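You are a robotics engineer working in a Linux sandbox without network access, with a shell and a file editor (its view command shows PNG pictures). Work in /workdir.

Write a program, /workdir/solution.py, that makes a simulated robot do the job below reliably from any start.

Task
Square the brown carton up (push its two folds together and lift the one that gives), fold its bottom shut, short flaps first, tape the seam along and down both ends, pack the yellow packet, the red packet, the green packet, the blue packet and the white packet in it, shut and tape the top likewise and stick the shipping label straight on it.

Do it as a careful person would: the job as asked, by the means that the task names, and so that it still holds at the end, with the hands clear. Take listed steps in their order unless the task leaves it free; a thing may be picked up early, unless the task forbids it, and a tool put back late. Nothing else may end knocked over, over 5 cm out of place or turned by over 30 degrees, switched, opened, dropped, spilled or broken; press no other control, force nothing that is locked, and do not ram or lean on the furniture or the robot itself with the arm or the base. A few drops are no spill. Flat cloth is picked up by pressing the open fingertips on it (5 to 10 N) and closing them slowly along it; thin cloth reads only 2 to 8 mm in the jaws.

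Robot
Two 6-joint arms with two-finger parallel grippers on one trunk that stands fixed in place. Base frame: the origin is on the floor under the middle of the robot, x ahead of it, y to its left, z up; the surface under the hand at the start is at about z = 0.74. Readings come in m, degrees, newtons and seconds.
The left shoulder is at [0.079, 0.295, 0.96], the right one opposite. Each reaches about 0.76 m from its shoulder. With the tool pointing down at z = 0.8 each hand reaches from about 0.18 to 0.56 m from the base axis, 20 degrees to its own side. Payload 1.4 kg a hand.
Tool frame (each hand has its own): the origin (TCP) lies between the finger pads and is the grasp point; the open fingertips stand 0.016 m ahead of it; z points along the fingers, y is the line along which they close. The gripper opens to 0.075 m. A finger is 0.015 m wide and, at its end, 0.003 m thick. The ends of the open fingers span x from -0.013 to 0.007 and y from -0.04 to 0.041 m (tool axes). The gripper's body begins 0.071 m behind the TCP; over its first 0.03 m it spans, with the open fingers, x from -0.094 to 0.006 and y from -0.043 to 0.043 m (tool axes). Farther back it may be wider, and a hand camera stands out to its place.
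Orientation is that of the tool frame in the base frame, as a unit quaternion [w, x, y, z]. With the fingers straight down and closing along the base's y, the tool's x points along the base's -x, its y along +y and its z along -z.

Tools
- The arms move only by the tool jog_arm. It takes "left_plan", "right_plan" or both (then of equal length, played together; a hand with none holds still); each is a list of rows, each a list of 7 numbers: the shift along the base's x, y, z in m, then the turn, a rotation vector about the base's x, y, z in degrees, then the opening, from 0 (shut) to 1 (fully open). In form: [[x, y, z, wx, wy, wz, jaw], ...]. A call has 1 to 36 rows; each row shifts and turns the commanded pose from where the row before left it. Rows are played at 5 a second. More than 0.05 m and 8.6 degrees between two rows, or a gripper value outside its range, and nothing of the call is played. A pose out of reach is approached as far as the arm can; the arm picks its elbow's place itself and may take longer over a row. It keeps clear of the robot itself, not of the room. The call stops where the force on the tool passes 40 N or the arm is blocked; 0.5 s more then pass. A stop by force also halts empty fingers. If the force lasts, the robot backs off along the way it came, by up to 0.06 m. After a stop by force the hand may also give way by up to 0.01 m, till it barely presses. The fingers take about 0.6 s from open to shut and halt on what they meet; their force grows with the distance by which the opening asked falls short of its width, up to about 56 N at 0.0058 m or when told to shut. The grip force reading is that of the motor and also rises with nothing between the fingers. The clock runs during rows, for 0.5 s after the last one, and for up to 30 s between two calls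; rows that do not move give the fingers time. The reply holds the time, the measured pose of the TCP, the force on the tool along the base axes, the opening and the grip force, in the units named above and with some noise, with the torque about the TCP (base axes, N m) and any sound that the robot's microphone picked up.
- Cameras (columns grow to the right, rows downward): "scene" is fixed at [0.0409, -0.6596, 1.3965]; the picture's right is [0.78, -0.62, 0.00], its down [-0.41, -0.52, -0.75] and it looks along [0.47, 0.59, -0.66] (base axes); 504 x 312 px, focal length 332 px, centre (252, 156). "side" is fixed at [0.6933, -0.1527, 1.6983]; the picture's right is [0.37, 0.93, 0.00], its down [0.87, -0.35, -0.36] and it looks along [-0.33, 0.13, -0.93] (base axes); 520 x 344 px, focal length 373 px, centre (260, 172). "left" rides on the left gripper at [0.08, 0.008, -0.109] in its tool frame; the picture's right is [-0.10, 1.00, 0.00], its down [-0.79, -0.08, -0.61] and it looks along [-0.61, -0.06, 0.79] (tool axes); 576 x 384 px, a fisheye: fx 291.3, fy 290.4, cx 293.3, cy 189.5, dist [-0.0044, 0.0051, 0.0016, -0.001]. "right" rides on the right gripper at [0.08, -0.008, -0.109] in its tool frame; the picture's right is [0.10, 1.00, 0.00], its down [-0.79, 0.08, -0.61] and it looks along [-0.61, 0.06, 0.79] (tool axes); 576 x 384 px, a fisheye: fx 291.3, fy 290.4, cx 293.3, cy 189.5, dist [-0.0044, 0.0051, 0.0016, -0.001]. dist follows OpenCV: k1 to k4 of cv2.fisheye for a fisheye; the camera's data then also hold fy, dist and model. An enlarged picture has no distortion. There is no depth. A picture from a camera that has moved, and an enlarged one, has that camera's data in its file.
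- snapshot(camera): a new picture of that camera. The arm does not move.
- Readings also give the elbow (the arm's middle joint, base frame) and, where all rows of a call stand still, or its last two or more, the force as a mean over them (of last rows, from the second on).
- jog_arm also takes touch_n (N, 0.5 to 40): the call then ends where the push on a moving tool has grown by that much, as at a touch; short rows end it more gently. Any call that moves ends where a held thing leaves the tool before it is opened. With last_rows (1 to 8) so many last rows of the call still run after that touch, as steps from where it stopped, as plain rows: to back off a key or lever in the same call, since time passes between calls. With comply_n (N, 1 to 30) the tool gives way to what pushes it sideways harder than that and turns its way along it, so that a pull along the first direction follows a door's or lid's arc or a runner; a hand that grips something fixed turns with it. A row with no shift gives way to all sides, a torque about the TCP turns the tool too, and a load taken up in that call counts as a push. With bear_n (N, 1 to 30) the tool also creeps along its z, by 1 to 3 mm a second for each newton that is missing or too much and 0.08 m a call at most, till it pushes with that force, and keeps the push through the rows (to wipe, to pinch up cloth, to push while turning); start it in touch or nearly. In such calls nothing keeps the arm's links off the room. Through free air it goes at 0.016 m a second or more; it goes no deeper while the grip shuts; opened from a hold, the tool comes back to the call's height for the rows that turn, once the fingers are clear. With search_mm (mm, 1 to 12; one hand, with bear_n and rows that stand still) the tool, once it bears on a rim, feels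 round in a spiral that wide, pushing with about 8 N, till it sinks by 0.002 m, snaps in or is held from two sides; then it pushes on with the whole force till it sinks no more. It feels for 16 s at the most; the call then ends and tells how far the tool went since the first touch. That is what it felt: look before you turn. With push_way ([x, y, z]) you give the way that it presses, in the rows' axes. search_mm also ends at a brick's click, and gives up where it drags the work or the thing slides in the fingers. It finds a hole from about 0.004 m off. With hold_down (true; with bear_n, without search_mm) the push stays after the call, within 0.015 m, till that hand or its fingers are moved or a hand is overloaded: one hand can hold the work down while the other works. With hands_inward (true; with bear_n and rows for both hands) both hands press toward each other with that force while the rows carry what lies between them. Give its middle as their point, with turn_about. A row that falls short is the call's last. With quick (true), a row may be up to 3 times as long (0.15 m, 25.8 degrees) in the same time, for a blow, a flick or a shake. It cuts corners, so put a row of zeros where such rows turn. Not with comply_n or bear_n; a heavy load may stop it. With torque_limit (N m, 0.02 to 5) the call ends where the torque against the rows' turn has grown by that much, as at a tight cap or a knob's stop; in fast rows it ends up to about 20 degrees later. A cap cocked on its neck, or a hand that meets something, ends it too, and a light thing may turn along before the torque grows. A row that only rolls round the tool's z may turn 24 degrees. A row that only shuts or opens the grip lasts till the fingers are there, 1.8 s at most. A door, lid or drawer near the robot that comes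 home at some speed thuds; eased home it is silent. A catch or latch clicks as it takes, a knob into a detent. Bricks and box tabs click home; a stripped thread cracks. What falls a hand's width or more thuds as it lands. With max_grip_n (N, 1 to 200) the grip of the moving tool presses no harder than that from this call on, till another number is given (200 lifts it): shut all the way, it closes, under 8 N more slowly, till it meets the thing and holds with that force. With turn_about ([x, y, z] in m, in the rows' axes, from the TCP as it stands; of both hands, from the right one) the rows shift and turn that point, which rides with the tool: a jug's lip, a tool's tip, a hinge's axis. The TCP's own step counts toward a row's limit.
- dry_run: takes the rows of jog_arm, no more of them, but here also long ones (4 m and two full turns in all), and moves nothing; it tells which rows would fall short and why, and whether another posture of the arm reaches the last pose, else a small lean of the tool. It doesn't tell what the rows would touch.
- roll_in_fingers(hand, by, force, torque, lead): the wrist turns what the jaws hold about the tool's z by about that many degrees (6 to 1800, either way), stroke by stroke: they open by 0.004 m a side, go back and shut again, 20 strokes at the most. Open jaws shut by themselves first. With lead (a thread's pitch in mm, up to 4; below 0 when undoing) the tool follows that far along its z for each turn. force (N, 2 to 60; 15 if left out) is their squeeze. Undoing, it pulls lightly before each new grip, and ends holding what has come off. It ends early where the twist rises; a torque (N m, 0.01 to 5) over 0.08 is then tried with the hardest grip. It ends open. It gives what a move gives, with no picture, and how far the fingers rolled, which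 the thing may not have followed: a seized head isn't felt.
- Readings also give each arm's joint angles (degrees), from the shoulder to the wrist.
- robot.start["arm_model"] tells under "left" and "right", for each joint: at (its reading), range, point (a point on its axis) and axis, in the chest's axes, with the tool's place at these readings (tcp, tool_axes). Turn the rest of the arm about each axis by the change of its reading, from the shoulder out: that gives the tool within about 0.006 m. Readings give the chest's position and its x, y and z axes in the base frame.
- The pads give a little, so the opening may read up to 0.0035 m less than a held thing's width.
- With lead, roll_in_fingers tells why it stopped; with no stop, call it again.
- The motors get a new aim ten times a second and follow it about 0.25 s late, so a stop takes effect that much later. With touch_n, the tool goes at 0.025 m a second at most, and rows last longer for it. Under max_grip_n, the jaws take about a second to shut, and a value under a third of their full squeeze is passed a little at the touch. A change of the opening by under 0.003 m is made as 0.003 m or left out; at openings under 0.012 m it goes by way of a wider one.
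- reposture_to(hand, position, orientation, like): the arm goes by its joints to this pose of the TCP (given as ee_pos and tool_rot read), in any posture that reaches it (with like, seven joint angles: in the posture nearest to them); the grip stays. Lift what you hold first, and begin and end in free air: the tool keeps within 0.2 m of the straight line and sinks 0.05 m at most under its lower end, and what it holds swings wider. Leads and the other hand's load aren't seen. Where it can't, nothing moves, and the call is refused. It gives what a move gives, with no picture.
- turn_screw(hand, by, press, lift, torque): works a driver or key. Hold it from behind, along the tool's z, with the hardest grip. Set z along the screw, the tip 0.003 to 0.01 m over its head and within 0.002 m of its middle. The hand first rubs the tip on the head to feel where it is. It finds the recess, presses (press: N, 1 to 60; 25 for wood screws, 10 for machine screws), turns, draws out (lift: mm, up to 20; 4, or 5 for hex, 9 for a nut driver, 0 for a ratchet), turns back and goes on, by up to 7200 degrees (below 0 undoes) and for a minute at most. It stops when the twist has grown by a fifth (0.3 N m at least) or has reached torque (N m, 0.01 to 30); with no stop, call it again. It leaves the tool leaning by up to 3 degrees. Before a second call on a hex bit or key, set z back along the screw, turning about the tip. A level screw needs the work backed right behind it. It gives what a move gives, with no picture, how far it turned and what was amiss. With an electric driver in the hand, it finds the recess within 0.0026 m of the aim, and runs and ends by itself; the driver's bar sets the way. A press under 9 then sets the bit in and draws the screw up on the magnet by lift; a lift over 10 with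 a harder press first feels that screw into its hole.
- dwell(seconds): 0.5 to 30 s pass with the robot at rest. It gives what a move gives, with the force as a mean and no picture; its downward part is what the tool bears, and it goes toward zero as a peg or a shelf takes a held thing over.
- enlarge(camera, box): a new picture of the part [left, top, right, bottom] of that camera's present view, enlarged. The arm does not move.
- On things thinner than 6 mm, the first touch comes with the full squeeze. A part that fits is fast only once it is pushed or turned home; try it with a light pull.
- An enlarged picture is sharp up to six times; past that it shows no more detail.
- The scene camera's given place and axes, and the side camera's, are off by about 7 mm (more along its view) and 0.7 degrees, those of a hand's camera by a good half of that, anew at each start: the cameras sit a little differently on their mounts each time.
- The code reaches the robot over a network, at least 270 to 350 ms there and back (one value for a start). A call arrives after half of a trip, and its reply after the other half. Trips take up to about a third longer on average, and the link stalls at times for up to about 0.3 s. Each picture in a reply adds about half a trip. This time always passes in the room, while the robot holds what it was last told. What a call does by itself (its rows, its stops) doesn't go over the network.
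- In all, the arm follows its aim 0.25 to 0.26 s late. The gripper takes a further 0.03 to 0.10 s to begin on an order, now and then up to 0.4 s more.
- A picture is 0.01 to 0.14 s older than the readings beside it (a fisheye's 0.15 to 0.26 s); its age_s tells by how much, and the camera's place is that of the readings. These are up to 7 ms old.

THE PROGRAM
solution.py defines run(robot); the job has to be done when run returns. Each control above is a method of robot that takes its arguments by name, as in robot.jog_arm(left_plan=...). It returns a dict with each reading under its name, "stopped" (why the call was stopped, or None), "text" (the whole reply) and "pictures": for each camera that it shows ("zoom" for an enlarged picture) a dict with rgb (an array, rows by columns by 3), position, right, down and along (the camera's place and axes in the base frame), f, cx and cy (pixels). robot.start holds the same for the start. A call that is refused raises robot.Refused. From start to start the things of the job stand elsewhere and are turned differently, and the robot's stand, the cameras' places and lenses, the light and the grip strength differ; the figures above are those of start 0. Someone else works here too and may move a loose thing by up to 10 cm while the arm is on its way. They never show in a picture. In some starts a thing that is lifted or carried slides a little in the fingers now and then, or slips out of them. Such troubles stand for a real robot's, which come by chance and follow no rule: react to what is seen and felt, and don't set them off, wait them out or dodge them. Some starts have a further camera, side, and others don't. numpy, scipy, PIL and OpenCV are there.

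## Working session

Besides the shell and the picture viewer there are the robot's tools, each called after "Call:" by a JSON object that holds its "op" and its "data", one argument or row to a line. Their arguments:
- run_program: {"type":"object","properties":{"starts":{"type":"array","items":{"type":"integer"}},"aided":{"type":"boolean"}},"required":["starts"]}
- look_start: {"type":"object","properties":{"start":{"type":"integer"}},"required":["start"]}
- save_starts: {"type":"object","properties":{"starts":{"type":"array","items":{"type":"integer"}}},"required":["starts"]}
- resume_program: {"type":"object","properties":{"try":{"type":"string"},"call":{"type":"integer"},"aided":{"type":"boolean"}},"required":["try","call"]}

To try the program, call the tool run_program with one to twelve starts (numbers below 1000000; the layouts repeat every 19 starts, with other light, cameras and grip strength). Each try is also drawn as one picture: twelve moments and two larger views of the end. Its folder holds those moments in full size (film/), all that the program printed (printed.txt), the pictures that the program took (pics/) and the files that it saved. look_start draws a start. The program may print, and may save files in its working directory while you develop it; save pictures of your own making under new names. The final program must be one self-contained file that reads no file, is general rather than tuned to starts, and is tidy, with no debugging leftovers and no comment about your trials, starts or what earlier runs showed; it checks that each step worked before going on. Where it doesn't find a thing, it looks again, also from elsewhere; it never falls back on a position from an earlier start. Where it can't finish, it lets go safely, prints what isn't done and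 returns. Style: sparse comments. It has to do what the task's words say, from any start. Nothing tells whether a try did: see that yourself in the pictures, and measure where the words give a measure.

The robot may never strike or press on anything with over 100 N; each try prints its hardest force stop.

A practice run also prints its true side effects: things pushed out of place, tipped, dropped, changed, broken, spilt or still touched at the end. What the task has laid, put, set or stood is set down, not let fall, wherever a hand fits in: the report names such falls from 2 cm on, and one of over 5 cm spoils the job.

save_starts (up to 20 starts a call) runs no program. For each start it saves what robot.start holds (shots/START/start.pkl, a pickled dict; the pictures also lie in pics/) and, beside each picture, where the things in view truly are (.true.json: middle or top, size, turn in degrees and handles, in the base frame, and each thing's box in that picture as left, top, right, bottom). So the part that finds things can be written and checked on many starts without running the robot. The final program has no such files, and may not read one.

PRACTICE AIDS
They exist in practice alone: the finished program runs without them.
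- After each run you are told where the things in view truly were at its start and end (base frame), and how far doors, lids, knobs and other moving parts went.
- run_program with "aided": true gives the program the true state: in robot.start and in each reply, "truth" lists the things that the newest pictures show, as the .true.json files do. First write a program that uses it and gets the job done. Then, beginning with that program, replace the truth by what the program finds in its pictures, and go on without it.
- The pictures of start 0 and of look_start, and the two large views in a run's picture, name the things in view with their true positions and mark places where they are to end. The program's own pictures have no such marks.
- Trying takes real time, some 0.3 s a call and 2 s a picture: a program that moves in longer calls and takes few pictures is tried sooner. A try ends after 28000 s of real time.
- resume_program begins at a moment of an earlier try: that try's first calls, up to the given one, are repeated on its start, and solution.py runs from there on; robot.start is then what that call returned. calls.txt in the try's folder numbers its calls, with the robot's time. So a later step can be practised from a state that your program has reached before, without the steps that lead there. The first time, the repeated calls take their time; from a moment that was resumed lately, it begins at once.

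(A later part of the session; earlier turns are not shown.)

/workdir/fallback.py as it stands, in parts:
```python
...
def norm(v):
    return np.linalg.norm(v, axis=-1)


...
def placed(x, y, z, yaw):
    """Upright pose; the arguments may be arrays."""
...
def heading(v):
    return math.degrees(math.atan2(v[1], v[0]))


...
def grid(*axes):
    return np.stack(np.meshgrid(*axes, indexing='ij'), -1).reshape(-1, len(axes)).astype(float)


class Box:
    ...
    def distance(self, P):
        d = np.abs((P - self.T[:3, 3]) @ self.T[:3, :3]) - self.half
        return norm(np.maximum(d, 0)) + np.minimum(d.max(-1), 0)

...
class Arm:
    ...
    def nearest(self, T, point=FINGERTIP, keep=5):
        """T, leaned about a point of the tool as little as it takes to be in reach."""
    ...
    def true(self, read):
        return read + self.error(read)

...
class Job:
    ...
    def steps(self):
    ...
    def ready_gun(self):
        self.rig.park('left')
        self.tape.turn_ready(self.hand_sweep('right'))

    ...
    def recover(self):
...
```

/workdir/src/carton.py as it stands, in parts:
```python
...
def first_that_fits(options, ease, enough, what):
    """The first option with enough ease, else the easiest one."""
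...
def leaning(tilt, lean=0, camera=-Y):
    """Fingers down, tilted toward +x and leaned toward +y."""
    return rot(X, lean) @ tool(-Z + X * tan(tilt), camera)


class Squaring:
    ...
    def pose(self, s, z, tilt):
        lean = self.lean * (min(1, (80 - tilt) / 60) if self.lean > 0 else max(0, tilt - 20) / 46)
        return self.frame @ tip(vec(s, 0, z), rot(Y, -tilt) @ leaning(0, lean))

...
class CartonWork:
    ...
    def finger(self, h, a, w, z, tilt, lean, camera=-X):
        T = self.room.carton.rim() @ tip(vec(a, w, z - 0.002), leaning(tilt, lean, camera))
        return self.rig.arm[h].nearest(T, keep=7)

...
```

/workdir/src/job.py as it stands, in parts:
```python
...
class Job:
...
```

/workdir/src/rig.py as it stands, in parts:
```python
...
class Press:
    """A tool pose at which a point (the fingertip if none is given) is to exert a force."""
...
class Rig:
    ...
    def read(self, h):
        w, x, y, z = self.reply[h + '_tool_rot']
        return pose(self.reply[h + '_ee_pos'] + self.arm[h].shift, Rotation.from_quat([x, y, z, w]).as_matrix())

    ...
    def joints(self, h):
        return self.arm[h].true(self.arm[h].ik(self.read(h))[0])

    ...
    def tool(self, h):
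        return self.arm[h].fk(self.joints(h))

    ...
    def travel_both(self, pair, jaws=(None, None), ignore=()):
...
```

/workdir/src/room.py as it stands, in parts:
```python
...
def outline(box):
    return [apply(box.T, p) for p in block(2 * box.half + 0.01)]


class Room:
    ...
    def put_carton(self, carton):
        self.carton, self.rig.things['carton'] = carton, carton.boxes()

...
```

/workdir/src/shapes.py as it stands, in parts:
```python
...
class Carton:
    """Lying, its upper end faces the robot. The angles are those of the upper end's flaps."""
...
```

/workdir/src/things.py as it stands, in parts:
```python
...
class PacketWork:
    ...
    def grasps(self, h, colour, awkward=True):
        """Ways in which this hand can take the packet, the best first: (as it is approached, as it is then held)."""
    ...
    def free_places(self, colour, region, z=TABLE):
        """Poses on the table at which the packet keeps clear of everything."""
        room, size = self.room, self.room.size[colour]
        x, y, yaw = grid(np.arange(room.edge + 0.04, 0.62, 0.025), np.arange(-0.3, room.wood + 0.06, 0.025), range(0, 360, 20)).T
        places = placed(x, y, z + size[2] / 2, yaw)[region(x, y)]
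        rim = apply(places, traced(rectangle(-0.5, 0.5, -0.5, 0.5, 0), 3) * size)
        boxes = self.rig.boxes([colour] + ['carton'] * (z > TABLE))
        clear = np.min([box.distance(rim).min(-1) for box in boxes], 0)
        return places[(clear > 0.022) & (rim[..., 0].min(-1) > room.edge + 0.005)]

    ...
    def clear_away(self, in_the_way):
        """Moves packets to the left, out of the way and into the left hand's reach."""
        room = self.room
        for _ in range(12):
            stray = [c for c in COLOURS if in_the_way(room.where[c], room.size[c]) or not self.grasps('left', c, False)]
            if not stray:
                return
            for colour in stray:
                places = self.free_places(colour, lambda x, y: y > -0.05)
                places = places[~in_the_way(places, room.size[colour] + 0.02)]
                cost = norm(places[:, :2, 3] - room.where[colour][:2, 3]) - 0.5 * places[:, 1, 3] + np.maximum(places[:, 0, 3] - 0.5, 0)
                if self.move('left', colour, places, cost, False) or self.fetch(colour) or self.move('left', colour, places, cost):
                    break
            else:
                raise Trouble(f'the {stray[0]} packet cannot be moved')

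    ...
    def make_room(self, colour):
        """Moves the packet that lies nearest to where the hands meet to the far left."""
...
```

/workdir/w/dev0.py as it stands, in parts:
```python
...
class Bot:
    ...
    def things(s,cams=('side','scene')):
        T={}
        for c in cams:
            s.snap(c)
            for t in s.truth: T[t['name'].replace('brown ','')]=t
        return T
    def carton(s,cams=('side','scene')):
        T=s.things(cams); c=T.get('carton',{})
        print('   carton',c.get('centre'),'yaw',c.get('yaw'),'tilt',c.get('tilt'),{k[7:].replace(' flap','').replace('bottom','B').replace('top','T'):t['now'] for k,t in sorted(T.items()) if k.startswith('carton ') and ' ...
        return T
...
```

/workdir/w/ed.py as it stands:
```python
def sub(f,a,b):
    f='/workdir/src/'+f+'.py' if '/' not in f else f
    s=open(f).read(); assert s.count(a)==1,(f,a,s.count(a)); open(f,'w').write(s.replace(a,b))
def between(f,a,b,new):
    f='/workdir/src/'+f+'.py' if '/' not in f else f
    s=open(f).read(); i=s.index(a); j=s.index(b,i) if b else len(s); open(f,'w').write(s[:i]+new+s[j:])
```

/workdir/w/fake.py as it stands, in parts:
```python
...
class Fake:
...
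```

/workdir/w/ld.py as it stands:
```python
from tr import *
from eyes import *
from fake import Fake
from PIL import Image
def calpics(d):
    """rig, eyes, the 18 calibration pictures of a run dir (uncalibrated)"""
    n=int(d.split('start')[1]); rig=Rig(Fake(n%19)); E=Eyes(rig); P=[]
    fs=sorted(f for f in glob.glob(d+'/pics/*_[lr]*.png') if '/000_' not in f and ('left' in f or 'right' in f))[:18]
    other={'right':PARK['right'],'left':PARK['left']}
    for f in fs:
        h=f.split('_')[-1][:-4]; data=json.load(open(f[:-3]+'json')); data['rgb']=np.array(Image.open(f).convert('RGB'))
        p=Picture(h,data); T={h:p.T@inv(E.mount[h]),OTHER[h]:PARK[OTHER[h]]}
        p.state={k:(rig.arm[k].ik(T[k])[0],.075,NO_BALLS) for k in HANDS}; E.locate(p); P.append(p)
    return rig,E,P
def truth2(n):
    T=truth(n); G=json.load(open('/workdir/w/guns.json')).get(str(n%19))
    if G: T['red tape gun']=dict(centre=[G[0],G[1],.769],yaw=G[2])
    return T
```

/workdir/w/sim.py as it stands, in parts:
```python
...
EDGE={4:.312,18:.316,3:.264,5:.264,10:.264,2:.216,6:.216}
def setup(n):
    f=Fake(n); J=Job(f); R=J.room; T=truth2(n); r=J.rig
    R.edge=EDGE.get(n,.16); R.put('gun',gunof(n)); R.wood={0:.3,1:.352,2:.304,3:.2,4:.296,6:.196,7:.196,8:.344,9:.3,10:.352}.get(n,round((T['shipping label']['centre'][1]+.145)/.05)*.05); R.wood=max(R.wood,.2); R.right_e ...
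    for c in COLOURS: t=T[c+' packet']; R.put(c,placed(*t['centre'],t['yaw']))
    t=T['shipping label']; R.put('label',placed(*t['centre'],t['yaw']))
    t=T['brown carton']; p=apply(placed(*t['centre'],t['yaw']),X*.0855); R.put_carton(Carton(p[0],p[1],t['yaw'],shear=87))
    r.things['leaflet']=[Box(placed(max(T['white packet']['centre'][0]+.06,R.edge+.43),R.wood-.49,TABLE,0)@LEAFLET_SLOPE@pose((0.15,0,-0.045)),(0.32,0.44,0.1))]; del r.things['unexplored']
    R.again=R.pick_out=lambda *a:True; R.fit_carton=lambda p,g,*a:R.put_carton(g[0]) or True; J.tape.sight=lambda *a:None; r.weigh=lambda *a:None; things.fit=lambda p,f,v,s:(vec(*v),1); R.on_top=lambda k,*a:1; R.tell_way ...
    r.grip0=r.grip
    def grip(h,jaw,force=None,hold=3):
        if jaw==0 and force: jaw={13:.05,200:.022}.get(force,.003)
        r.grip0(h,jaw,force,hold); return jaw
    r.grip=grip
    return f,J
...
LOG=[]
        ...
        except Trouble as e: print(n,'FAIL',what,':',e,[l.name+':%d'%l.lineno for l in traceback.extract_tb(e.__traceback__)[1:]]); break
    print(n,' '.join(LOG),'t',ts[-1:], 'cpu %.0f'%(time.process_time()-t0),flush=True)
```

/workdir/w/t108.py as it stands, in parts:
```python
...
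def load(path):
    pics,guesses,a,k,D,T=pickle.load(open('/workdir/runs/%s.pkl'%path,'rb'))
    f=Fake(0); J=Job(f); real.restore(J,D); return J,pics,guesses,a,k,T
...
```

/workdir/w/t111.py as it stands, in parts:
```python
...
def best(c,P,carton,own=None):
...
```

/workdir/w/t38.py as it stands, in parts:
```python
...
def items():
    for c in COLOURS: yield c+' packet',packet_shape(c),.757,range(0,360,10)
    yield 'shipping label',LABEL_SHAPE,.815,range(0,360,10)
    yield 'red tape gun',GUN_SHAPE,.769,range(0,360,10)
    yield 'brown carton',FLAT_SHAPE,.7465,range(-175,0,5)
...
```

View /workdir/runs/103_start36/film.png

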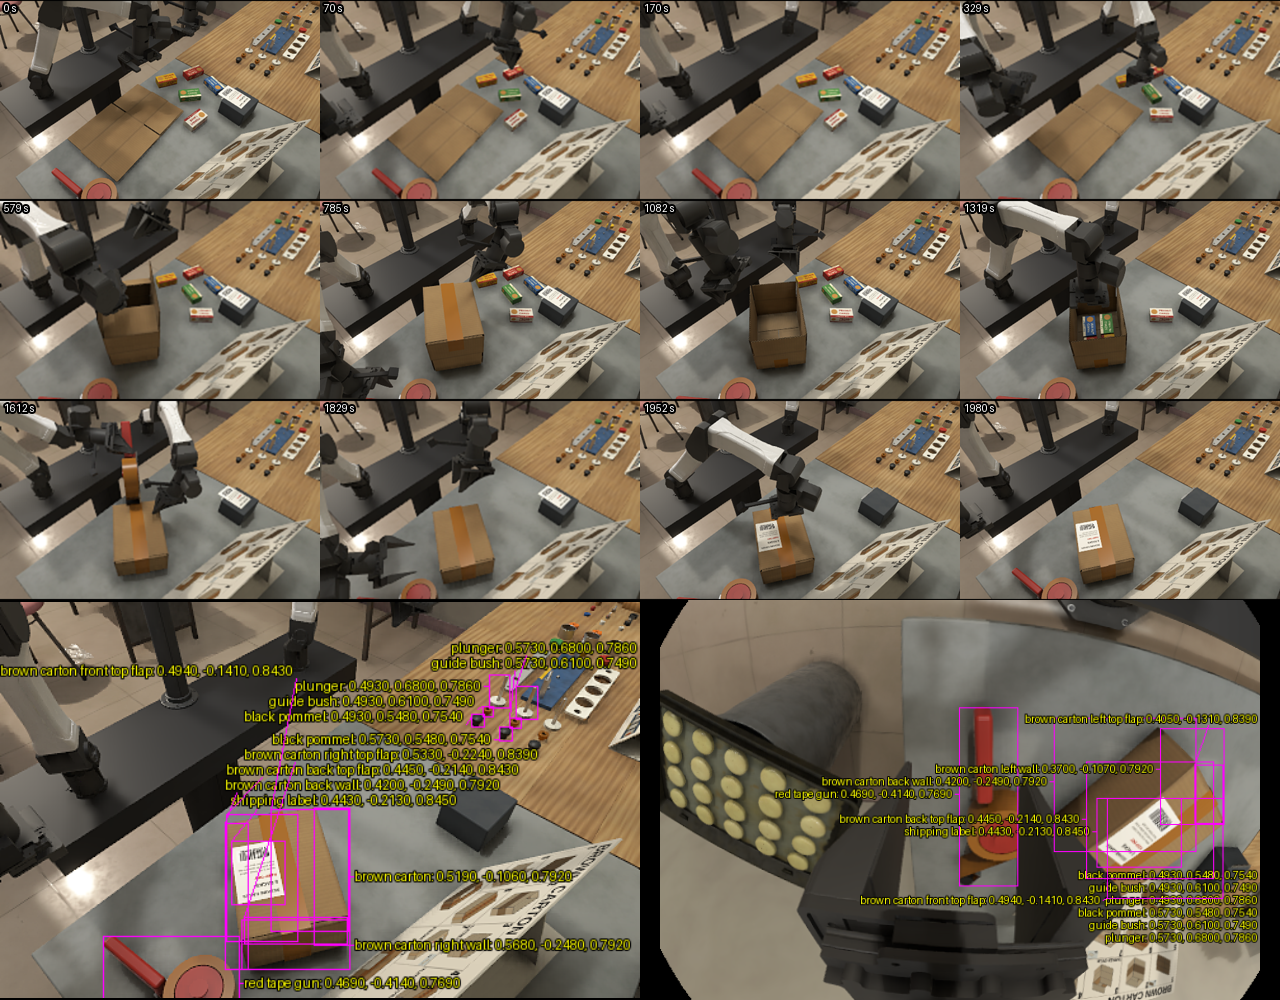

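```bash
cd /workdir/w; cat > t115.py <<'E'
from sim import *
for n in range(19):
    D=pickle.load(open('/workdir/states/survey%d.pkl'%n,'rb'))['room']; T=truth2(n); o=vec(D['edge'],D['wood']); c=D['carton']
    f=lambda A:'%4d %4d %4d'%(*(1000*(A[:2,3]-o)),heading(A[:,0]))
    L=pickle.load(open('/workdir/states/survey%d.pkl'%n,'rb'))['rig']['things']['leaflet'][0].T
    print('%2d e%.2f w%.2f'%(n,*o),'C',f(c.at(0)),'|G',f(D['where']['gun']),'|L',f(D['where']['label']),'|F',f(L),*['|'+k[0]+f(D['where'][k]) for k in COLOURS])
E
timeout 300 python3 t115.py; (timeout 1500 python3 sim.py 0 1 2 3 4 5 6 7 8 9 > /tmp/s1.txt 2>&1 &); timeout 500 python3 sim.py 10 11 12 13 14 15 16 17 18; sleep 20; cat /tmp/s1.txt
```

```text
 0 e0.16 w0.30 C  214 -485  -88 |G  178 -775    6 |L  413 -104  -96 |F  604 -477   -9 |y 163 -192   94 |r  60 -134   83 |g 258 -170  -77 |b 241  -54   23 |w 391 -267  -91
 1 e0.16 w0.35 C  193 -467  -90 |G  209 -769    5 |L  387 -135  -89 |F  557 -490    0 |y 178  -48 -125 |r  77  -13  -79 |g 129 -177   50 |b 290   -5   88 |w 377 -296  -87
 2 e0.22 w0.30 C  188 -467  -90 |G  204 -770    4 |L  384 -138  -90 |F  557 -495   -3 |y  90 -171    0 |r  96  -25   35 |g 239 -218  176 |b 263  -54 -112 |w 377 -366   83
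 3 e0.26 w0.20 C  191 -469  -89 |G  207 -772    4 |L  383 -136  -89 |F  557 -490    0 |y  42 -180 -110 |r  64  -60  -51 |g 154 -202  178 |b 247 -139  -83 |w 383 -369 -111
 4 e0.31 w0.30 C  179 -438  -56 |G  207 -760    8 |L  344 -139  -66 |F  581 -471   -6 |y  89 -131  -81 |r 236  -37  -97 |g 192 -160  126 |b  90  -28 -179 |w 362 -347   75
 5 e0.26 w0.20 C  146 -477  -92 |G  264 -785    3 |L  435 -125 -120 |F  640 -341  -14 |y  51 -189  112 |r  90  -58  165 |g 206 -188   63 |b 188  -69  -85 |w 373 -365 -111
 6 e0.22 w0.20 C  251 -479  -80 |G  206 -765    2 |L  417 -149  -97 |F  571 -321   -3 |y  65 -179  165 |r 100  -37 -105 |g 214 -185  -39 |b 233  -65  -13 |w 388 -317  -79
 7 e0.16 w0.20 C  116 -455  -93 |G  145 -753   10 |L  369 -155  -58 |F  532 -477   -9 |y  33 -150   12 |r 180  -15   63 |g 160 -151   25 |b  43   12 -142 |w 320 -299  -90
 8 e0.16 w0.34 C  186 -495  -88 |G  230 -779    1 |L  440 -156 -100 |F  615 -349   -3 |y  74 -195  110 |r  95  -70  117 |g 264 -164  -59 |b 249  -48  161 |w 414 -315  -70
 9 e0.16 w0.30 C  200 -491  -78 |G  323 -794    1 |L  378 -126 -100 |F  571 -466    3 |y 118 -193  -68 |r 118  -68  -48 |g 247 -183  153 |b 229   -5  -76 |w 364 -325  -70
10 e0.26 w0.35 C  151 -499  -72 |G  245 -750   -1 |L  434 -171  -73 |F  563 -389   -3 |y  71 -246   -1 |r 128 -142  -61 |g 274 -226  115 |b 291  -23  122 |w 343 -377  -96
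11 e0.21 w0.30 C  225 -465  -51 |G  242 -751  -14 |L  376 -111  -74 |F  626 -444  -14 |y 124 -173  -89 |r  95  -83    0 |g 235  -91 -173 |b 250 -198  -58 |w 386 -290  -81
12 e0.16 w0.30 C  197 -493  -68 |G  268 -791    4 |L  434 -128 -116 |F  605 -460    0 |y  72 -204 -118 |r  86  -39 -126 |g 217 -165  -97 |b 281  -51   -6 |w 293 -182  -93
13 e0.16 w0.25 C  181 -472  -98 |G  248 -765    3 |L  373 -141  -94 |F  651 -423  -12 |y 133 -172 -146 |r 114  -65  -18 |g 259 -188  -54 |b 345  -12   90 |w 411 -316 -100
14 e0.21 w0.25 C  138 -460  -98 |G  230 -752    5 |L  415 -145  -70 |F  592 -487    9 |y 114 -167    2 |r  89  -69   52 |g 236 -201  173 |b 210  -91  -93 |w 359 -435   64
15 e0.16 w0.15 C  164 -469  -89 |G  202 -750   17 |L  412 -147  -71 |F  557 -546   -6 |y  96 -175  -30 |r  86  -59   23 |g 237 -153  167 |b 197  -12 -101 |w 353 -327   85
16 e0.16 w0.25 C  170 -445  -65 |G  257 -753   26 |L  405 -163  -75 |F  581 -523    6 |y  92 -128   -2 |r  58  -14 -144 |g 295 -158   57 |b 230  -60   -5 |w 351 -337  -99
17 e0.21 w0.36 C  140 -488  -86 |G  260 -767    7 |L  407 -123  -94 |F  580 -447   -9 |y  91 -190   61 |r 156  -57 -108 |g 236 -196   49 |b 287  -67  160 |w 336 -294  -97
18 e0.32 w0.15 C  190 -468  -90 |G  203 -771    3 |L  382 -136  -89 |F  545 -490    0 |y  90 -170    0 |r  63   -4  -15 |g 240 -200 -146 |b 265  -42  -73 |w 373 -297  -88
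Traceback (most recent call last):
  File "/workdir/w/sim.py", line 44, in <module>
    try: step(*a); ts.append(round(f.t)); LOG.append('|')
         ~~~~^^^^
  File "/workdir/src/job.py", line 82, in pack
    self.packets.pack(colour)
    ~~~~~~~~~~~~~~~~~^^^^^^^^
  File "/workdir/src/things.py", line 176, in pack
    require(coloured(room.eyes.take('right'), colour, place, room.size[colour]) > 0.25, f'the {colour} packet is not seen in the carton')
            ~~~~~~~~^^^^^^^^^^^^^^^^^^^^^^^^^^^^^^^^^^^^^^^^^^^^^^^^^^^^^^^^^^^
  File "/workdir/src/sight.py", line 174, in coloured
    return (votes([picture], colour.replace('white', 'pale'), points) + picture.shows(points)).mean(-1) / 2
            ~~~~~^^^^^^^^^^^^^^^^^^^^^^^^^^^^^^^^^^^^^^^^^^^^^^^^^^^^
  File "/workdir/src/sight.py", line 168, in votes
    return sum(p.shows(points) * p.sample(evidence(p, kind), p.project(points)) for p in pictures)
  File "/workdir/src/sight.py", line 168, in <genexpr>
    return sum(p.shows(points) * p.sample(evidence(p, kind), p.project(points)) for p in pictures)
               ^^^^^^^
AttributeError: type object 'P' has no attribute 'shows'Traceback (most recent call last):
  File "/workdir/w/sim.py", line 44, in <module>
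    try: step(*a); ts.append(round(f.t)); LOG.append('|')
         ~~~~^^^^
  File "/workdir/src/job.py", line 82, in pack
    self.packets.pack(colour)
    ~~~~~~~~~~~~~~~~~^^^^^^^^
  File "/workdir/src/things.py", line 176, in pack
    require(coloured(room.eyes.take('right'), colour, place, room.size[colour]) > 0.25, f'the {colour} packet is not seen in the carton')
            ~~~~~~~~^^^^^^^^^^^^^^^^^^^^^^^^^^^^^^^^^^^^^^^^^^^^^^^^^^^^^^^^^^^
  File "/workdir/src/sight.py", line 174, in coloured
    return (votes([picture], colour.replace('white', 'pale'), points) + picture.shows(points)).mean(-1) / 2
            ~~~~~^^^^^^^^^^^^^^^^^^^^^^^^^^^^^^^^^^^^^^^^^^^^^^^^^^^^
  File "/workdir/src/sight.py", line 168, in votes
    return sum(p.shows(points) * p.sample(evidence(p, kind), p.project(points)) for p in pictures)
  File "/workdir/src/sight.py", line 168, in <genexpr>
    return sum(p.shows(points) * p.sample(evidence(p, kind), p.project(points)) for p in pictures)
               ^^^^^^^
AttributeError: type object 'P' has no attribute 'shows'
```

```bash
cd /workdir/w; python3 - <<'E'
s=open('sim.py').read()
s=s.replace("R.on_top=lambda k,*a:1;","things.coloured=lambda *a:1; R.hunt=lambda n:None; R.on_top=lambda k,*a:1;")
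s=s.replace("def setup(n):\n    f=Fake(n); J=Job(f); R=J.room; T=truth2(n); r=J.rig\n","""def fuzz(R,r,n):
    g=np.random.default_rng(n); U=g.uniform
    R.edge=g.choice((.16,.16,.16,.21,.21,.26,.31)); R.wood=g.choice((.15,.2,.25,.3,.3,.35)); R.right_edge=R.wood-.9; o=vec(R.edge,R.wood)
    for _ in range(3000):
        r.things={}; at=lambda x,y,z,yaw:placed(o[0]+x,o[1]+y,z,yaw)
        R.put_carton(Carton(o[0]+U(.125,.24),o[1]+U(-.5,-.44),U(-100,-55) if U()<.5 else U(-95,-85),shear=87)); R.put('gun',at(U(.16,.3),U(-.79,-.75),.769,U(-14,24)))
        R.put('label',at(U(.35,.44),U(-.17,-.105),.815,U(-120,-58)))
        for c,(x,y) in zip(COLOURS,((.09,-.18),(.1,-.06),(.23,-.185),(.25,-.05),(.365,-.33))): R.put(c,at(x+U(-.05,.05),y+U(-.045,.045),.757,U(0,360) if c!='white' else U(-115,-65)))
        r.things['leaflet']=[Box(at(U(.42,.5),U(-.53,-.35),TABLE,U(-12,9))@LEAFLET_SLOPE@pose((0.15,0,-0.045)),(0.32,0.44,0.1))]
        pts={k:np.vstack([np.vstack(outline(b)) for b in B]) for k,B in r.things.items() if k!='leaflet'}
        if all(b.distance(pts[k]).min()>.002 for k in pts for k2,B in r.things.items() if k2!=k for b in B) and min(norm(R.where['white'][:2,3]-(.06,y)) for y in(.3,-.3))<.66: return
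    raise SystemExit('no layout')
def setup(n):
    seed,n=n,n%19
    f=Fake(n); J=Job(f); R=J.room; T=truth2(n); r=J.rig
""")
s=s.replace("    R.again=R.pick_out=","    if seed>=1000: fuzz(R,r,seed)\n    R.again=R.pick_out=")
s=s.replace("""        try: step(*a); ts.append(round(f.t)); LOG.append('|')
        except Trouble as e: print(n,'FAIL',what,':',e,[l.name+':%d'%l.lineno for l in traceback.extract_tb(e.__traceback__)[1:]]); break
""","""        for turn in range(3):
            try:
                if turn: J.recover()
                step(*a); ts.append(round(f.t)); LOG.append('|'); break
            except Trouble as e: print(n,'FAIL' if turn==2 else 'retry',what,':',e,[l.name+':%d'%l.lineno for l in traceback.extract_tb(e.__traceback__)[1:]])
        else: break
""")
s=s.replace("print(n,' '.join(LOG)","print(n,'e%.2f w%.2f'%(J.room.edge,J.room.wood),' '.join(LOG)")
open('sim.py','w').write(s)
E
(timeout 560 python3 sim.py 0 1 2 3 4 5 6 7 8 9 > /tmp/s1.txt 2>&1 &); timeout 500 python3 sim.py 10 11 12 13 14 15 16 17 18; sleep 30; cat /tmp/s1.txt
```

```text
10 e0.26 w0.35 | lY rW lW | | | | | slide(0.42 -0.18 -75) | | rY | lR rR | lG rG | lB rB | lW rW | | | | | | t [986] cpu 17
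11 e0.16 w0.35 | lY rW lW | | | | | slide(0.42 -0.18 -75) | | lY rY | lR rR | lG rG | lB rB | lW rW | | | | | | t [996] cpu 22
12 e0.16 w0.30 | | | slide(0.39 -0.22 -80) | | | slide(0.41 -0.18 -75) | | lY rY | lR rR | lG rG | lB rB | lW rW | | | | | | t [954] cpu 20
13 e0.16 w0.25 | lG rW lW | | slide(0.36 -0.24 -90) | | | slide(0.42 -0.18 -75) | | lY rY | lR rR | lG rG | lB rB | lW rW | | | | | | t [1030] cpu 25
14 e0.16 w0.25 | lG rW lW | | slide(0.36 -0.24 -90) | | | slide(0.42 -0.18 -75) | | lY rY | rR | lG rG | lB rB | lW rW | | | | | | t [994] cpu 24
15 e0.16 w0.20 | lY lG lW | | slide(0.36 -0.28 -90) | | | slide(0.41 -0.18 -75) | | lY rY | lR rR | lG rG | lB rB | lW rW | | | slide(0.39 -0.26 -40) | | | t [1036] cpu 27
16 e0.16 w0.25 | lG lW | drag(0.35 -0.20 -80) | slide(0.39 -0.22 -80) | | | slide(0.41 -0.18 -75) | | lY rY | lR rR | lG rG | lB rB | lW rW | | | | | | t [1027] cpu 21
17 e0.16 w0.35 | lG lW | | slide(0.41 -0.18 -80) | | | slide(0.42 -0.16 -75) | | rY | lR rR | lG rG | lB rB | lW rW | | | | | | t [982] cpu 19
18 e0.32 w0.20 | lY lG rW lW | drag(0.47 -0.28 -90) | | slide(0.41 -0.18 -40) | | slide(0.42 -0.18 -75) | | rY | lR rR | lG rG | lB rB | lW rW | | | | | | t [1046] cpu 18
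0 e0.16 w0.30 | lG lW | | | | | slide(0.42 -0.18 -75) | | rY | lR rR | lG rG | lB rB | lW rW | | | | | | t [973] cpu 18
1 e0.16 w0.35 | | | slide(0.41 -0.18 -80) | | | slide(0.41 -0.18 -75) | | lY rY | lR rR | lG rG | lB rB | lW rW | | | | | | t [969] cpu 18
2 e0.22 w0.30 | lG rW lW | | slide(0.41 -0.18 -80) | | | slide(0.42 -0.18 -75) | | lY rY | lR rR | lG rG | lB rB | lW rW | | | | | | t [1029] cpu 20
3 e0.26 w0.20 | lY lG rW lW | | | | | slide(0.42 -0.18 -75) | | rY | rR | lG rG | lB rB | lW rW | | | | | | t [973] cpu 18
4 e0.31 w0.30 | lY rW lW | | | slide(0.41 -0.18 -40) | | slide(0.42 -0.18 -75) | | lY rY | lR rR | lG rG | lB rB | lW rW | | | | | | t [1018] cpu 18
5 e0.26 w0.20 | lY lG rW lW | | | | | slide(0.42 -0.18 -75) | | lY rY | rR | lG rG | lB rB | lW rW | | | | | | t [1002] cpu 19
6 e0.22 w0.20 | lY lG rW lW | | slide(0.47 -0.28 -80) | | | slide(0.42 -0.18 -75) | | lY rY | rR | lG rG | lB rB | lW rW | | | | | | t [1025] cpu 19
7 e0.16 w0.20 | lW | drag(0.33 -0.26 -94) | slide(0.36 -0.28 -90) | | | slide(0.41 -0.18 -80) | | lY rY | rR | rG | lB rB | lW rW | | | slide(0.35 -0.24 -40) | | | t [993] cpu 23
8 e0.16 w0.34 | lW | | slide(0.41 -0.18 -80) | | | slide(0.42 -0.18 -75) | | rY | lR rR | lG rG | lB rB | lW rW | | | | | | t [935] cpu 18
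9 e0.16 w0.30 | lW | | slide(0.39 -0.22 -80) | | | slide(0.41 -0.18 -75) | | rY | lR rR | lG rG | lB rB | lW rW | | | | | | t [949] cpu 21
```

```bash
cd /workdir/w; python3 - <<'E'
s=open('sim.py').read()
s=s.replace("    if seed>=1000: fuzz(R,r,seed)\n","    D=pickle.load(open('/workdir/states/survey%d.pkl'%n,'rb')); R.edge,R.wood,R.right_edge=(D['room'][k] for k in('edge','wood','right_edge')); r.things['leaflet']=D['rig']['things']['leaflet']; R.put('gun',D['room']['where']['gun'])\n    if seed>=1000: fuzz(R,r,seed)\n")
open('sim.py','w').write(s)
E
(timeout 570 python3 sim.py 18 11 14 15 17 $(seq 1000 1016) > /tmp/s1.txt 2>&1 &); timeout 560 python3 sim.py $(seq 1020 1041) > /tmp/s2.txt 2>&1; sleep 10; cat /tmp/s1.txt /tmp/s2.txt | sed 's/| l\?[YRGBW]\? \?r[YRGBW] //g' | cut -c1-230
```

```text
18 e0.32 w0.15 | lY lG rW lW | drag(0.47 -0.28 -90) | | slide(0.41 -0.18 -40) | | slide(0.42 -0.18 -75) | | | | | | | t [1046] cpu 17
11 e0.21 w0.30 lW | | | | | slide(0.42 -0.18 -75) | | | | | | | t [1003] cpu 19
14 e0.21 w0.25 lW | | slide(0.36 -0.24 -90) | | | slide(0.42 -0.18 -75) | | | | | | | t [988] cpu 22
15 e0.16 w0.15 | lY lG lW | | slide(0.36 -0.28 -90) | | | slide(0.42 -0.18 -70) | | | | slide(0.39 -0.26 -40) | | | t [1032] cpu 26
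17 e0.21 w0.36 | lG lW | | slide(0.41 -0.18 -80) | | | slide(0.42 -0.16 -75) | | | | | | | t [983] cpu 17
1000 retry squaring the carton : left hand out of reach: body, row 7 q [ 49.  27. 129.   5.  86.  75.] ['square:186', 'place_for:261', 'w:56', 'drag:221', 'move_both:119', 'play:112']
1000 retry squaring the carton : left hand out of reach: body, row 7 q [ 49.  27. 129.   5.  86.  75.] ['square:186', 'place_for:261', 'w:56', 'drag:221', 'move_both:119', 'play:112']
1000 FAIL squaring the carton : left hand out of reach: body, row 7 q [ 49.  27. 129.   5.  86.  75.] ['square:186', 'place_for:261', 'w:56', 'drag:221', 'move_both:119', 'play:112']
1000 e0.16 w0.30 | lG lW | drag(0.38 -0.16 -80) drag(0.38 -0.16 -80) drag(0.38 -0.16 -80) t [44] cpu 5
1001 e0.31 w0.30 lW | | | slide(0.42 -0.16 -40) | | slide(0.42 -0.18 -75) | | | | | | | t [998] cpu 17
1002 retry squaring the carton : left hand out of reach: body, row 7 q [ 56.  31. 121.   8.  91.  90.] ['square:186', 'place_for:261', 'w:56', 'drag:221', 'move_both:119', 'play:112']
1002 retry squaring the carton : left hand out of reach: body, row 7 q [ 56.  31. 121.   8.  91.  90.] ['square:186', 'place_for:261', 'w:56', 'drag:221', 'move_both:119', 'play:112']
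1002 FAIL squaring the carton : left hand out of reach: body, row 7 q [ 56.  31. 121.   8.  91.  90.] ['square:186', 'place_for:261', 'w:56', 'drag:221', 'move_both:119', 'play:112']
1002 e0.21 w0.25 lW | drag(0.35 -0.22 -80) drag(0.35 -0.22 -80) drag(0.35 -0.22 -80) t [85] cpu 7
1003 e0.16 w0.20 | lY lG lW | | slide(0.36 -0.28 -90) | | | slide(0.42 -0.18 -75) | | | | slide(0.44 -0.22 -40) | | | t [993] cpu 19
1004 retry making room : the white packet cannot be moved ['make_room:53', 'clear_away:135']
1004 retry making room : the white packet cannot be moved ['make_room:53', 'clear_away:135']
1004 FAIL making room : the white packet cannot be moved ['make_room:53', 'clear_away:135']
1004 e0.26 w0.15 | lY lG rW t [23] cpu 7
1005 e0.21 w0.15 | lY lG rW lW | | slide(0.38 -0.28 -90) | | | slide(0.42 -0.18 -75) | | | | slide(0.44 -0.20 -40) | | | t [1010] cpu 18
1006 e0.21 w0.25 lW | | | | | slide(0.42 -0.18 -75) | | | | | | | t [975] cpu 17
1007 e0.16 w0.15 | lY lG lW | | slide(0.41 -0.28 -80) | | | slide(0.39 -0.20 -70) | | | | slide(0.45 -0.28 -40) | | | t [1034] cpu 27
1008 e0.16 w0.20 | lY lG rW lW | | slide(0.36 -0.28 -90) | | | slide(0.41 -0.18 -75) | | | | | | | t [1012] cpu 22
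1009 e0.26 w0.15 | lY lG rW lW | | | | | slide(0.42 -0.18 -75) | | | | | | | t [999] cpu 16
1010 e0.21 w0.15 | lY lG rW lW | | slide(0.44 -0.28 -70) | | | slide(0.42 -0.18 -75) | | | | slide(0.44 -0.20 -40) | | | t [1018] cpu 19
1011 e0.16 w0.20 | lG lW | drag(0.33 -0.28 -85) | slide(0.36 -0.28 -90) | | | slide(0.41 -0.18 -75) | | | | slide(0.41 -0.26 -40) | | | t [1030] cpu 21
1012 e0.26 w0.20 | lY lG rW lW | | | | | slide(0.42 -0.18 -75) | | | | | | | t [1023] cpu 16
1013 e0.16 w0.30 | lG lW | drag(0.33 -0.16 -82) | slide(0.39 -0.22 -80) | | | slide(0.42 -0.18 -75) | | | | | | | t [1009] cpu 22
1014 e0.21 w0.25 | lY lG lW | | slide(0.44 -0.24 -70) | | | slide(0.42 -0.18 -75) | | | | | | | t [950] cpu 15
1015 e0.21 w0.25 lW | | slide(0.36 -0.24 -90) | | | slide(0.42 -0.18 -75) | | | | | | | t [974] cpu 19
1016 retry squaring the carton : left hand out of reach: body, row 7 q [ 60.  42. 101.  17.  91.  91.] ['square:186', 'place_for:261', 'w:56', 'drag:221', 'move_both:119', 'play:112']
1016 retry squaring the carton : left hand out of reach: body, row 7 q [ 60.  42. 101.  17.  91.  91.] ['square:186', 'place_for:261', 'w:56', 'drag:221', 'move_both:119', 'play:112']
1016 FAIL squaring the carton : left hand out of reach: body, row 7 q [ 60.  42. 101.  17.  91.  91.] ['square:186', 'place_for:261', 'w:56', 'drag:221', 'move_both:119', 'play:112']
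1016 e0.21 w0.20 lW | drag(0.35 -0.28 -80) drag(0.35 -0.28 -80) drag(0.35 -0.28 -80) t [87] cpu 5
1020 e0.26 w0.30 | lG lW | | | | | slide(0.42 -0.18 -75) | | | | | | | t [954] cpu 15
1021 e0.16 w0.25 lW | drag(0.33 -0.24 -89) | slide(0.36 -0.26 -90) | | | slide(0.42 -0.18 -75) | | | | | | | t [998] cpu 19
1022 e0.31 w0.15 | lY lG rW lW | drag(0.45 -0.28 -85) | | slide(0.41 -0.18 -40) | | slide(0.42 -0.18 -75) | | | | | | | t [1070] cpu 18
1023 e0.16 w0.25 lW | | slide(0.36 -0.24 -90) | | | slide(0.42 -0.18 -75) | | | | | | | t [982] cpu 18
1024 e0.21 w0.20 | lY lG rW lW | drag(0.38 -0.28 -67) | slide(0.41 -0.28 -80) | | | slide(0.42 -0.18 -75) | | | | slide(0.44 -0.22 -40) | | | t [1061] cpu 23
1025 e0.26 w0.30 lW | | | | | slide(0.42 -0.18 -75) | | | | | | | t [974] cpu 16
1026 e0.21 w0.20 | lY lG rW lW | | slide(0.36 -0.28 -90) | | | slide(0.42 -0.18 -75) | | | | | | | t [1058] cpu 20
1027 e0.21 w0.15 | lY lG lW | | slide(0.36 -0.28 -90) | | | slide(0.42 -0.18 -75) | | | | | | | t [957] cpu 20
1028 e0.21 w0.30 | lY lG lW | | slide(0.41 -0.18 -80) | | | slide(0.42 -0.18 -75) | | | | | | | t [965] cpu 15
1029 e0.21 w0.35 lW | | slide(0.42 -0.12 -70) | | | slide(0.42 -0.18 -75) | | | | | | | t [983] cpu 17
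1030 e0.16 w0.20 | lY lG rW lW | drag(0.33 -0.26 -85) | slide(0.36 -0.28 -90) | | | slide(0.42 -0.20 -75) | | | | | | | t [1056] cpu 21
1031 e0.31 w0.30 lW | | | slide(0.41 -0.18 -40) | | slide(0.42 -0.18 -75) | | | | | | | t [989] cpu 16
1032 retry squaring the carton : left hand out of reach: body, row 7 q [ 43.  25. 134.   4.  83.  66.] ['square:186', 'place_for:261', 'w:56', 'drag:221', 'move_both:119', 'play:112']
1032 retry squaring the carton : left hand out of reach: body, row 7 q [ 43.  25. 134.   4.  83.  66.] ['square:186', 'place_for:261', 'w:56', 'drag:221', 'move_both:119', 'play:112']
1032 FAIL squaring the carton : left hand out of reach: body, row 7 q [ 43.  25. 134.   4.  83.  66.] ['square:186', 'place_for:261', 'w:56', 'drag:221', 'move_both:119', 'play:112']
1032 e0.16 w0.35 | lG lW | drag(0.35 -0.14 -80) drag(0.35 -0.14 -80) drag(0.35 -0.14 -80) t [56] cpu 4
1033 e0.21 w0.30 | lW | | slide(0.39 -0.22 -80) | | | slide(0.42 -0.18 -75) | | | | | | | t [978] cpu 15
1034 e0.21 w0.35 lW | | slide(0.41 -0.18 -80) | | | slide(0.42 -0.18 -75) | | | | | | | t [987] cpu 18
1035 e0.16 w0.20 | lY lG lW | drag(0.33 -0.28 -85) | slide(0.36 -0.28 -90) | | | slide(0.42 -0.18 -75) | | | | | | | t [1022] cpu 18
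1036 retry squaring the carton : left hand out of reach: body, row 7 q [ 60.  41. 104.  16.  90.  89.] ['square:186', 'place_for:261', 'w:56', 'drag:221', 'move_both:119', 'play:112']
1036 retry squaring the carton : left hand out of reach: body, row 7 q [ 60.  41. 104.  16.  90.  89.] ['square:186', 'place_for:261', 'w:56', 'drag:221', 'move_both:119', 'play:112']
1036 FAIL squaring the carton : left hand out of reach: body, row 7 q [ 60.  41. 104.  16.  90.  89.] ['square:186', 'place_for:261', 'w:56', 'drag:221', 'move_both:119', 'play:112']
1036 e0.16 w0.20 | lY lG rW lW | drag(0.35 -0.26 -80) drag(0.35 -0.26 -80) drag(0.35 -0.26 -80) t [106] cpu 6
1037 e0.16 w0.20 | lY lW | | slide(0.36 -0.28 -90) | | | slide(0.42 -0.18 -75) | | | | | | | t [930] cpu 14
1038 e0.21 w0.20 lW | | | | | slide(0.42 -0.18 -75) | | | | slide(0.44 -0.22 -40) | | | t [1013] cpu 18
1039 e0.21 w0.35 | lG lW | | slide(0.41 -0.18 -80) | | | slide(0.42 -0.16 -75) | | | | | | | t [981] cpu 17
1040 e0.16 w0.30 | lG lW | drag(0.35 -0.18 -80) | slide(0.39 -0.22 -80) | | | slide(0.42 -0.18 -75) | | | | | | | t [994] cpu 21
1041 e0.31 w0.35 | lY lG lW | | | | | slide(0.42 -0.16 -75) | | | | | | | t [977] cpu 16
```

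```bash
cd /workdir/w; cat > /tmp/e.py <<'E'
from ed import *
between('carton','''        def both(carton, z=0.0, force=0):
            tips =''','''        rig.travel_both([press.T for press in both(course[0], 0.05)], (0, 0))''','''        def finger(h, carton, a, w, z=0.0):
            return rig.arm[h].nearest(carton.at(TABLE + 0.008 + z) @ tip(vec(SIDE[h] * a, w, 0), leaning(-20 * SIDE[h])), keep=8)

        def ease(h, spot):
            return rig.ease(h, [finger(h, carton, *spot, z) for carton in (course[0], course[-1]) for z in (0, 0.05)], 0, ['carton'])

        spots = {h: first_that_fits(grid((0.11, 0.16, 0.06), (0.03, 0, 0.07)), lambda spot: ease(h, spot), 7, 'drag the carton') for h in HANDS}

        def both(carton, z=0.0, force=0):
            return [Press(finger(h, carton, *spots[h], z), -Z * force) for h in HANDS]

''')
E
PYTHONPATH=. python3 /tmp/e.py; cat > t116.py <<'E'
from sim import *
f,J=setup(int(sys.argv[1])); R=J.room; P=J.packets
print({c:R.where[c][:2,3].round(3) for c in COLOURS},R.carton,R.where['label'][:2,3])
J.ready_gun()
ca=P.clear_away
def cl(itw):
    try: ca(itw)
    except Trouble as e:
        print(e,{c:R.where[c][:2,3].round(3) for c in COLOURS},J.spot)
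        pl=P.free_places('white',lambda x,y:y>-.05); print(len(pl)); pl=pl[~itw(pl,PACKET+.02)]; print(len(pl),len(P.grasps('left','white')),pl[:,:2,3].round(2)[::7])
P.clear_away=cl; J.make_room()
E
timeout 200 python3 t116.py 1004 & timeout 400 python3 sim.py 1000 1002 1016 1032 1036 18 7 16 | sed 's/| l\?[YRGBW]\? \?r[YRGBW] //g' | cut -c1-200; wait
```

```text
{'yellow': array([ 0.351, -0.019]), 'red': array([0.341, 0.129]), 'green': array([ 0.515, -0.055]), 'blue': array([0.495, 0.11 ]), 'white': array([ 0.629, -0.188])} Carton(x=np.float64(0.3942642240708154), y=np.float64(-0.30047625832591995), yaw=-72.36532793757642, shear=87, standing=False, floored=False, near=0, far=0, ends=0) [ 0.6492 -0.008 ]
the white packet cannot be moved {'yellow': array([0.4, 0.2]), 'red': array([0.341, 0.129]), 'green': array([0.55, 0.2 ]), 'blue': array([0.495, 0.11 ]), 'white': array([ 0.375, -0.15 ])} Carton(x=np.float64(0.410625), y=np.float64(-0.175), yaw=-41, shear=0, standing=True, floored=False, near=0, far=0, ends=0)
306
2 836 [[0.6 0.1]]
1000 e0.16 w0.30 | lG lW | drag(0.38 -0.16 -80) | slide(0.41 -0.18 -80) | | | slide(0.42 -0.18 -80) | | | | | | | t [974] cpu 18
1002 e0.21 w0.25 lW | drag(0.35 -0.22 -80) | slide(0.36 -0.24 -90) | | | slide(0.42 -0.18 -75) | | | | | | | t [1036] cpu 19
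1016 e0.21 w0.20 lW | drag(0.35 -0.28 -80) | slide(0.36 -0.28 -90) | | | slide(0.42 -0.18 -75) | | | | | | | t [1014] cpu 20
1032 e0.16 w0.35 | lG lW | drag(0.35 -0.14 -80) | slide(0.41 -0.18 -80) | | | slide(0.42 -0.18 -75) | | | | | | | t [990] cpu 17
1036 e0.16 w0.20 | lY lG rW lW | drag(0.35 -0.26 -80) | slide(0.36 -0.28 -90) | | | slide(0.42 -0.18 -75) | | | | | | | t [1049] cpu 20
18 e0.32 w0.15 | lY lG rW lW | drag(0.47 -0.28 -90) | | slide(0.41 -0.18 -40) | | slide(0.42 -0.18 -75) | | | | | | | t [1050] cpu 15
7 e0.16 w0.20 | lW | drag(0.33 -0.26 -94) | slide(0.36 -0.28 -90) | | | slide(0.39 -0.18 -75) | | tape it 8 slide(0.42 -0.16 -45) | | slide(0.35 -0.24 -40) | | | t [1000] cpu 22
16 e0.16 w0.25 | lW | drag(0.38 -0.20 -65) | slide(0.39 -0.22 -80) | | | slide(0.42 -0.18 -75) | | | | | | | t [969] cpu 19
```

```bash
cd /workdir/w; cat > t117.py <<'E'
from sim import *
import glob,json
for n in range(19):
    D=pickle.load(open('/workdir/states/survey%d.pkl'%n,'rb'))['room']; best=[]
    for s in range(n,120,19):
        for f in glob.glob('/workdir/shots/%d/**/*.true.json'%s,recursive=True):
            j=json.load(open(f)); j=j if isinstance(j,list) else j.get('things',j)
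            for t in j:
                if isinstance(t,dict) and 'centre' in t and not any(w in t['name'] for w in('carton','packet','label','gun')) and t['centre'][2]>.73 and t['centre'][1]>0: best.append((round(t['centre'][1]-D['wood'],3),t['name'],round(t['centre'][0]-D['edge'],2),t.get('size')))
    print(n,min(best,key=lambda b:b[0]) if best else None)
E
timeout 200 python3 t117.py
```

```text
0 None
1 None
2 None
3 None
4 None
5 None
6 (np.float64(0.202), 'black pommel', np.float64(0.28), [0.03, 0.03, 0.029])
7 None
8 None
9 (np.float64(0.198), 'black pommel', np.float64(0.28), [0.03, 0.03, 0.029])
10 None
11 None
12 None
13 None
14 None
15 (np.float64(0.196), 'black pommel', np.float64(0.28), [0.03, 0.03, 0.029])
16 None
17 None
18 (np.float64(0.196), 'black pommel', np.float64(0.28), [0.03, 0.03, 0.029])
```

```bash
cd /workdir/w; cat > /tmp/e.py <<'E'
from ed import *
sub('things','np.arange(-0.3, room.wood + 0.06, 0.025)','np.arange(-0.3, room.wood + 0.11, 0.025)')
sub('things','''                cost = norm(places[:, :2, 3] - room.where[colour][:2, 3]) - 0.5 * places[:, 1, 3] + np.maximum(places[:, 0, 3] - 0.5, 0)
''','''                xy = places[:, :2, 3]
                cost = norm(xy - room.where[colour][:2, 3]) - 0.5 * xy[:, 1] + np.maximum(xy - (0.5, room.wood + 0.05), 0) @ (1, 3)
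''')
E
PYTHONPATH=. python3 /tmp/e.py; (timeout 570 python3 sim.py 1004 $(seq 1042 1066) > /tmp/s1.txt 2>&1 &); timeout 560 python3 sim.py $(seq 1070 1095) > /tmp/s2.txt 2>&1; sleep 12; cat /tmp/s1.txt /tmp/s2.txt | grep -c cpu; cat /tmp/s1.txt /tmp/s2.txt | grep -E "retry|FAIL|Error|^1004| [a-z]+ [a-z]* ?[a-z]* [0-9] " | sed 's/| l\?[YRGBW]\? \?r[YRGBW] //g' | cut -c1-230
```

```text
52
1004 e0.26 w0.15 | lY lG rW lW | | slide(0.41 -0.28 -80) | | | slide(0.42 -0.18 -75) | | | | slide(0.41 -0.24 -40) | | | t [1044] cpu 20
1049 retry standing it up : hand out of reach: other arm, row 25 ['stand_up:56', 'stand_up:287', 'travel:232', 'play:112']
1049 retry standing it up : hand out of reach: other arm, row 4 ['recover:115', 'let_go:105', 'withdraw:260', 'move:116', 'play:112']
1049 FAIL standing it up : hand out of reach: other arm, row 1 ['recover:115', 'let_go:105', 'withdraw:260', 'move:116', 'play:112']
1058 retry making room : the white packet cannot be moved ['make_room:53', 'clear_away:136']
1058 retry making room : the white packet cannot be moved ['make_room:53', 'clear_away:136']
1058 FAIL making room : the white packet cannot be moved ['make_room:53', 'clear_away:136']
1060 e0.16 w0.35 | lG lW | square it 9 drag(0.35 -0.10 -80) | slide(0.41 -0.18 -80) | | | slide(0.42 -0.16 -75) | | | | | | | t [974] cpu 20
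1071 retry making room : the white packet cannot be moved ['make_room:53', 'clear_away:136']
1071 retry making room : the white packet cannot be moved ['make_room:53', 'clear_away:136']
1071 FAIL making room : the white packet cannot be moved ['make_room:53', 'clear_away:136']
1079 e0.16 w0.35 | lG lW | square it 8 drag(0.35 -0.10 -80) | slide(0.41 -0.18 -80) | | | slide(0.42 -0.18 -75) | | | | | | | t [1018] cpu 18
```

```bash
cd /workdir/w; grep -h -E "^(1049|1058|1071) e" /tmp/s1.txt /tmp/s2.txt | cut -c1-200; timeout 200 python3 t116.py 1058 & timeout 200 python3 t116.py 1071; wait; cat > t118.py <<'E'
from sim import *
f,J=setup(1049); R=J.room; r=J.rig
tr=r.travel
def travel(h,goal,*a,**k):
    st={o:(r.joints(o).round(),r.tool(o)[:3,3].round(3)) for o in HANDS}
    try: tr(h,goal,*a,**k)
    except Trouble as e: print(e,h,st,goal[:3,3],{o:(r.joints(o).round(),r.tool(o)[:3,3].round(3)) for o in HANDS},R.carton); raise
r.travel=travel
try:
    for what,step,*a in J.steps()[1:5]: step(*a)
except Trouble: pass
E
timeout 200 python3 t118.py
```

```text
1049 e0.31 w0.20 | lY lG rW lW | | t [153] cpu 5
1058 e0.31 w0.15 | lY lG t [23] cpu 5
1071 e0.26 w0.20 | lY lG t [22] cpu 5
{'yellow': array([ 0.394, -0.007]), 'red': array([0.446, 0.112]), 'green': array([ 0.524, -0.01 ]), 'blue': array([0.563, 0.122]), 'white': array([ 0.705, -0.206])} Carton(x=np.float64(0.45692944876278313), y=np.float64(-0.3330862406391383), yaw=-60.43538414405537, shear=87, standing=False, floored=False, near=0, far=0, ends=0) [0.6663 0.0331]
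the white packet cannot be moved {'yellow': array([0.35 , 0.075]), 'red': array([0.446, 0.112]), 'green': array([0.4, 0.2]), 'blue': array([0.563, 0.122]), 'white': array([ 0.705, -0.206])} Carton(x=np.float64(0.42), y=np.float64(-0.175), yaw=-41, shear=0, standing=True, floored=False, near=0, far=0, ends=0)
430
146 0 [[0.5  0.23]
 [0.5  0.25]
 [0.53 0.23]
 [0.53 0.23]
 [0.53 0.25]
 [0.53 0.25]
 [0.55 0.23]
 [0.55 0.23]
 [0.55 0.25]
 [0.55 0.25]
 [0.58 0.23]
 [0.58 0.23]
 [0.58 0.23]
 [0.58 0.25]
 [0.58 0.25]
 [0.58 0.25]
 [0.6  0.23]
 [0.6  0.23]
 [0.6  0.23]
 [0.6  0.25]
 [0.6  0.25]]
{'yellow': array([0.343, 0.027]), 'red': array([0.378, 0.173]), 'green': array([0.539, 0.031]), 'blue': array([0.543, 0.117]), 'white': array([ 0.67 , -0.105])} Carton(x=np.float64(0.40017023887311415), y=np.float64(-0.28435282033286274), yaw=-94.9462570565019, shear=87, standing=False, floored=False, near=0, far=0, ends=0) [0.6862 0.0451]
the white packet cannot be moved {'yellow': array([0.35, 0.05]), 'red': array([0.378, 0.173]), 'green': array([0.475, 0.2  ]), 'blue': array([0.543, 0.117]), 'white': array([ 0.67 , -0.105])} Carton(x=np.float64(0.410625), y=np.float64(-0.175), yaw=-41, shear=0, standing=True, floored=False, near=0, far=0, ends=0)
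558
296 0 [[0.3  0.15]
 [0.3  0.25]
 [0.3  0.3 ]
 [0.32 0.28]
 [0.32 0.3 ]
 [0.32 0.3 ]
 [0.35 0.28]
 [0.35 0.3 ]
 [0.35 0.3 ]
 [0.35 0.3 ]
 [0.38 0.3 ]
 [0.38 0.3 ]
 [0.38 0.3 ]
 [0.4  0.3 ]
 [0.4  0.3 ]
 [0.4  0.3 ]
 [0.43 0.3 ]
 [0.45 0.3 ]
 [0.5  0.3 ]
 [0.53 0.3 ]
 [0.55 0.3 ]
 [0.55 0.3 ]
 [0.55 0.3 ]
 [0.58 0.23]
 [0.58 0.25]
 [0.58 0.28]
 [0.58 0.28]
 [0.58 0.3 ]
 [0.58 0.3 ]
 [0.58 0.3 ]
 [0.6  0.2 ]
 [0.6  0.2 ]
 [0.6  0.23]
 [0.6  0.23]
 [0.6  0.23]
 [0.6  0.25]
 [0.6  0.25]
 [0.6  0.25]
 [0.6  0.28]
 [0.6  0.28]
 [0.6  0.3 ]
 [0.6  0.3 ]
 [0.6  0.3 ]]
hand out of reach: other arm, row 25 left {'left': (array([59., 32., 76., 34., 91., 89.]), array([ 0.311, -0.203,  0.973])), 'right': (array([-34.,   7.,  92.,  80.,  90., -34.]), array([ 0.27, -0.47,  1.  ]))} [ 0.2542 -0.258   0.9244] {'left': (array([ 84.,  52.,  82., -33., 143., -57.]), array([ 0.278, -0.263,  0.944])), 'right': (array([-34.,   7.,  92.,  80.,  90., -34.]), array([ 0.27, -0.47,  1.  ]))} Carton(x=np.float64(0.45718319842286964), y=np.float64(-0.2756175201120356), yaw=-57.85289536347823, shear=0, standing=False, floored=False, near=0, far=0, ends=0)
```

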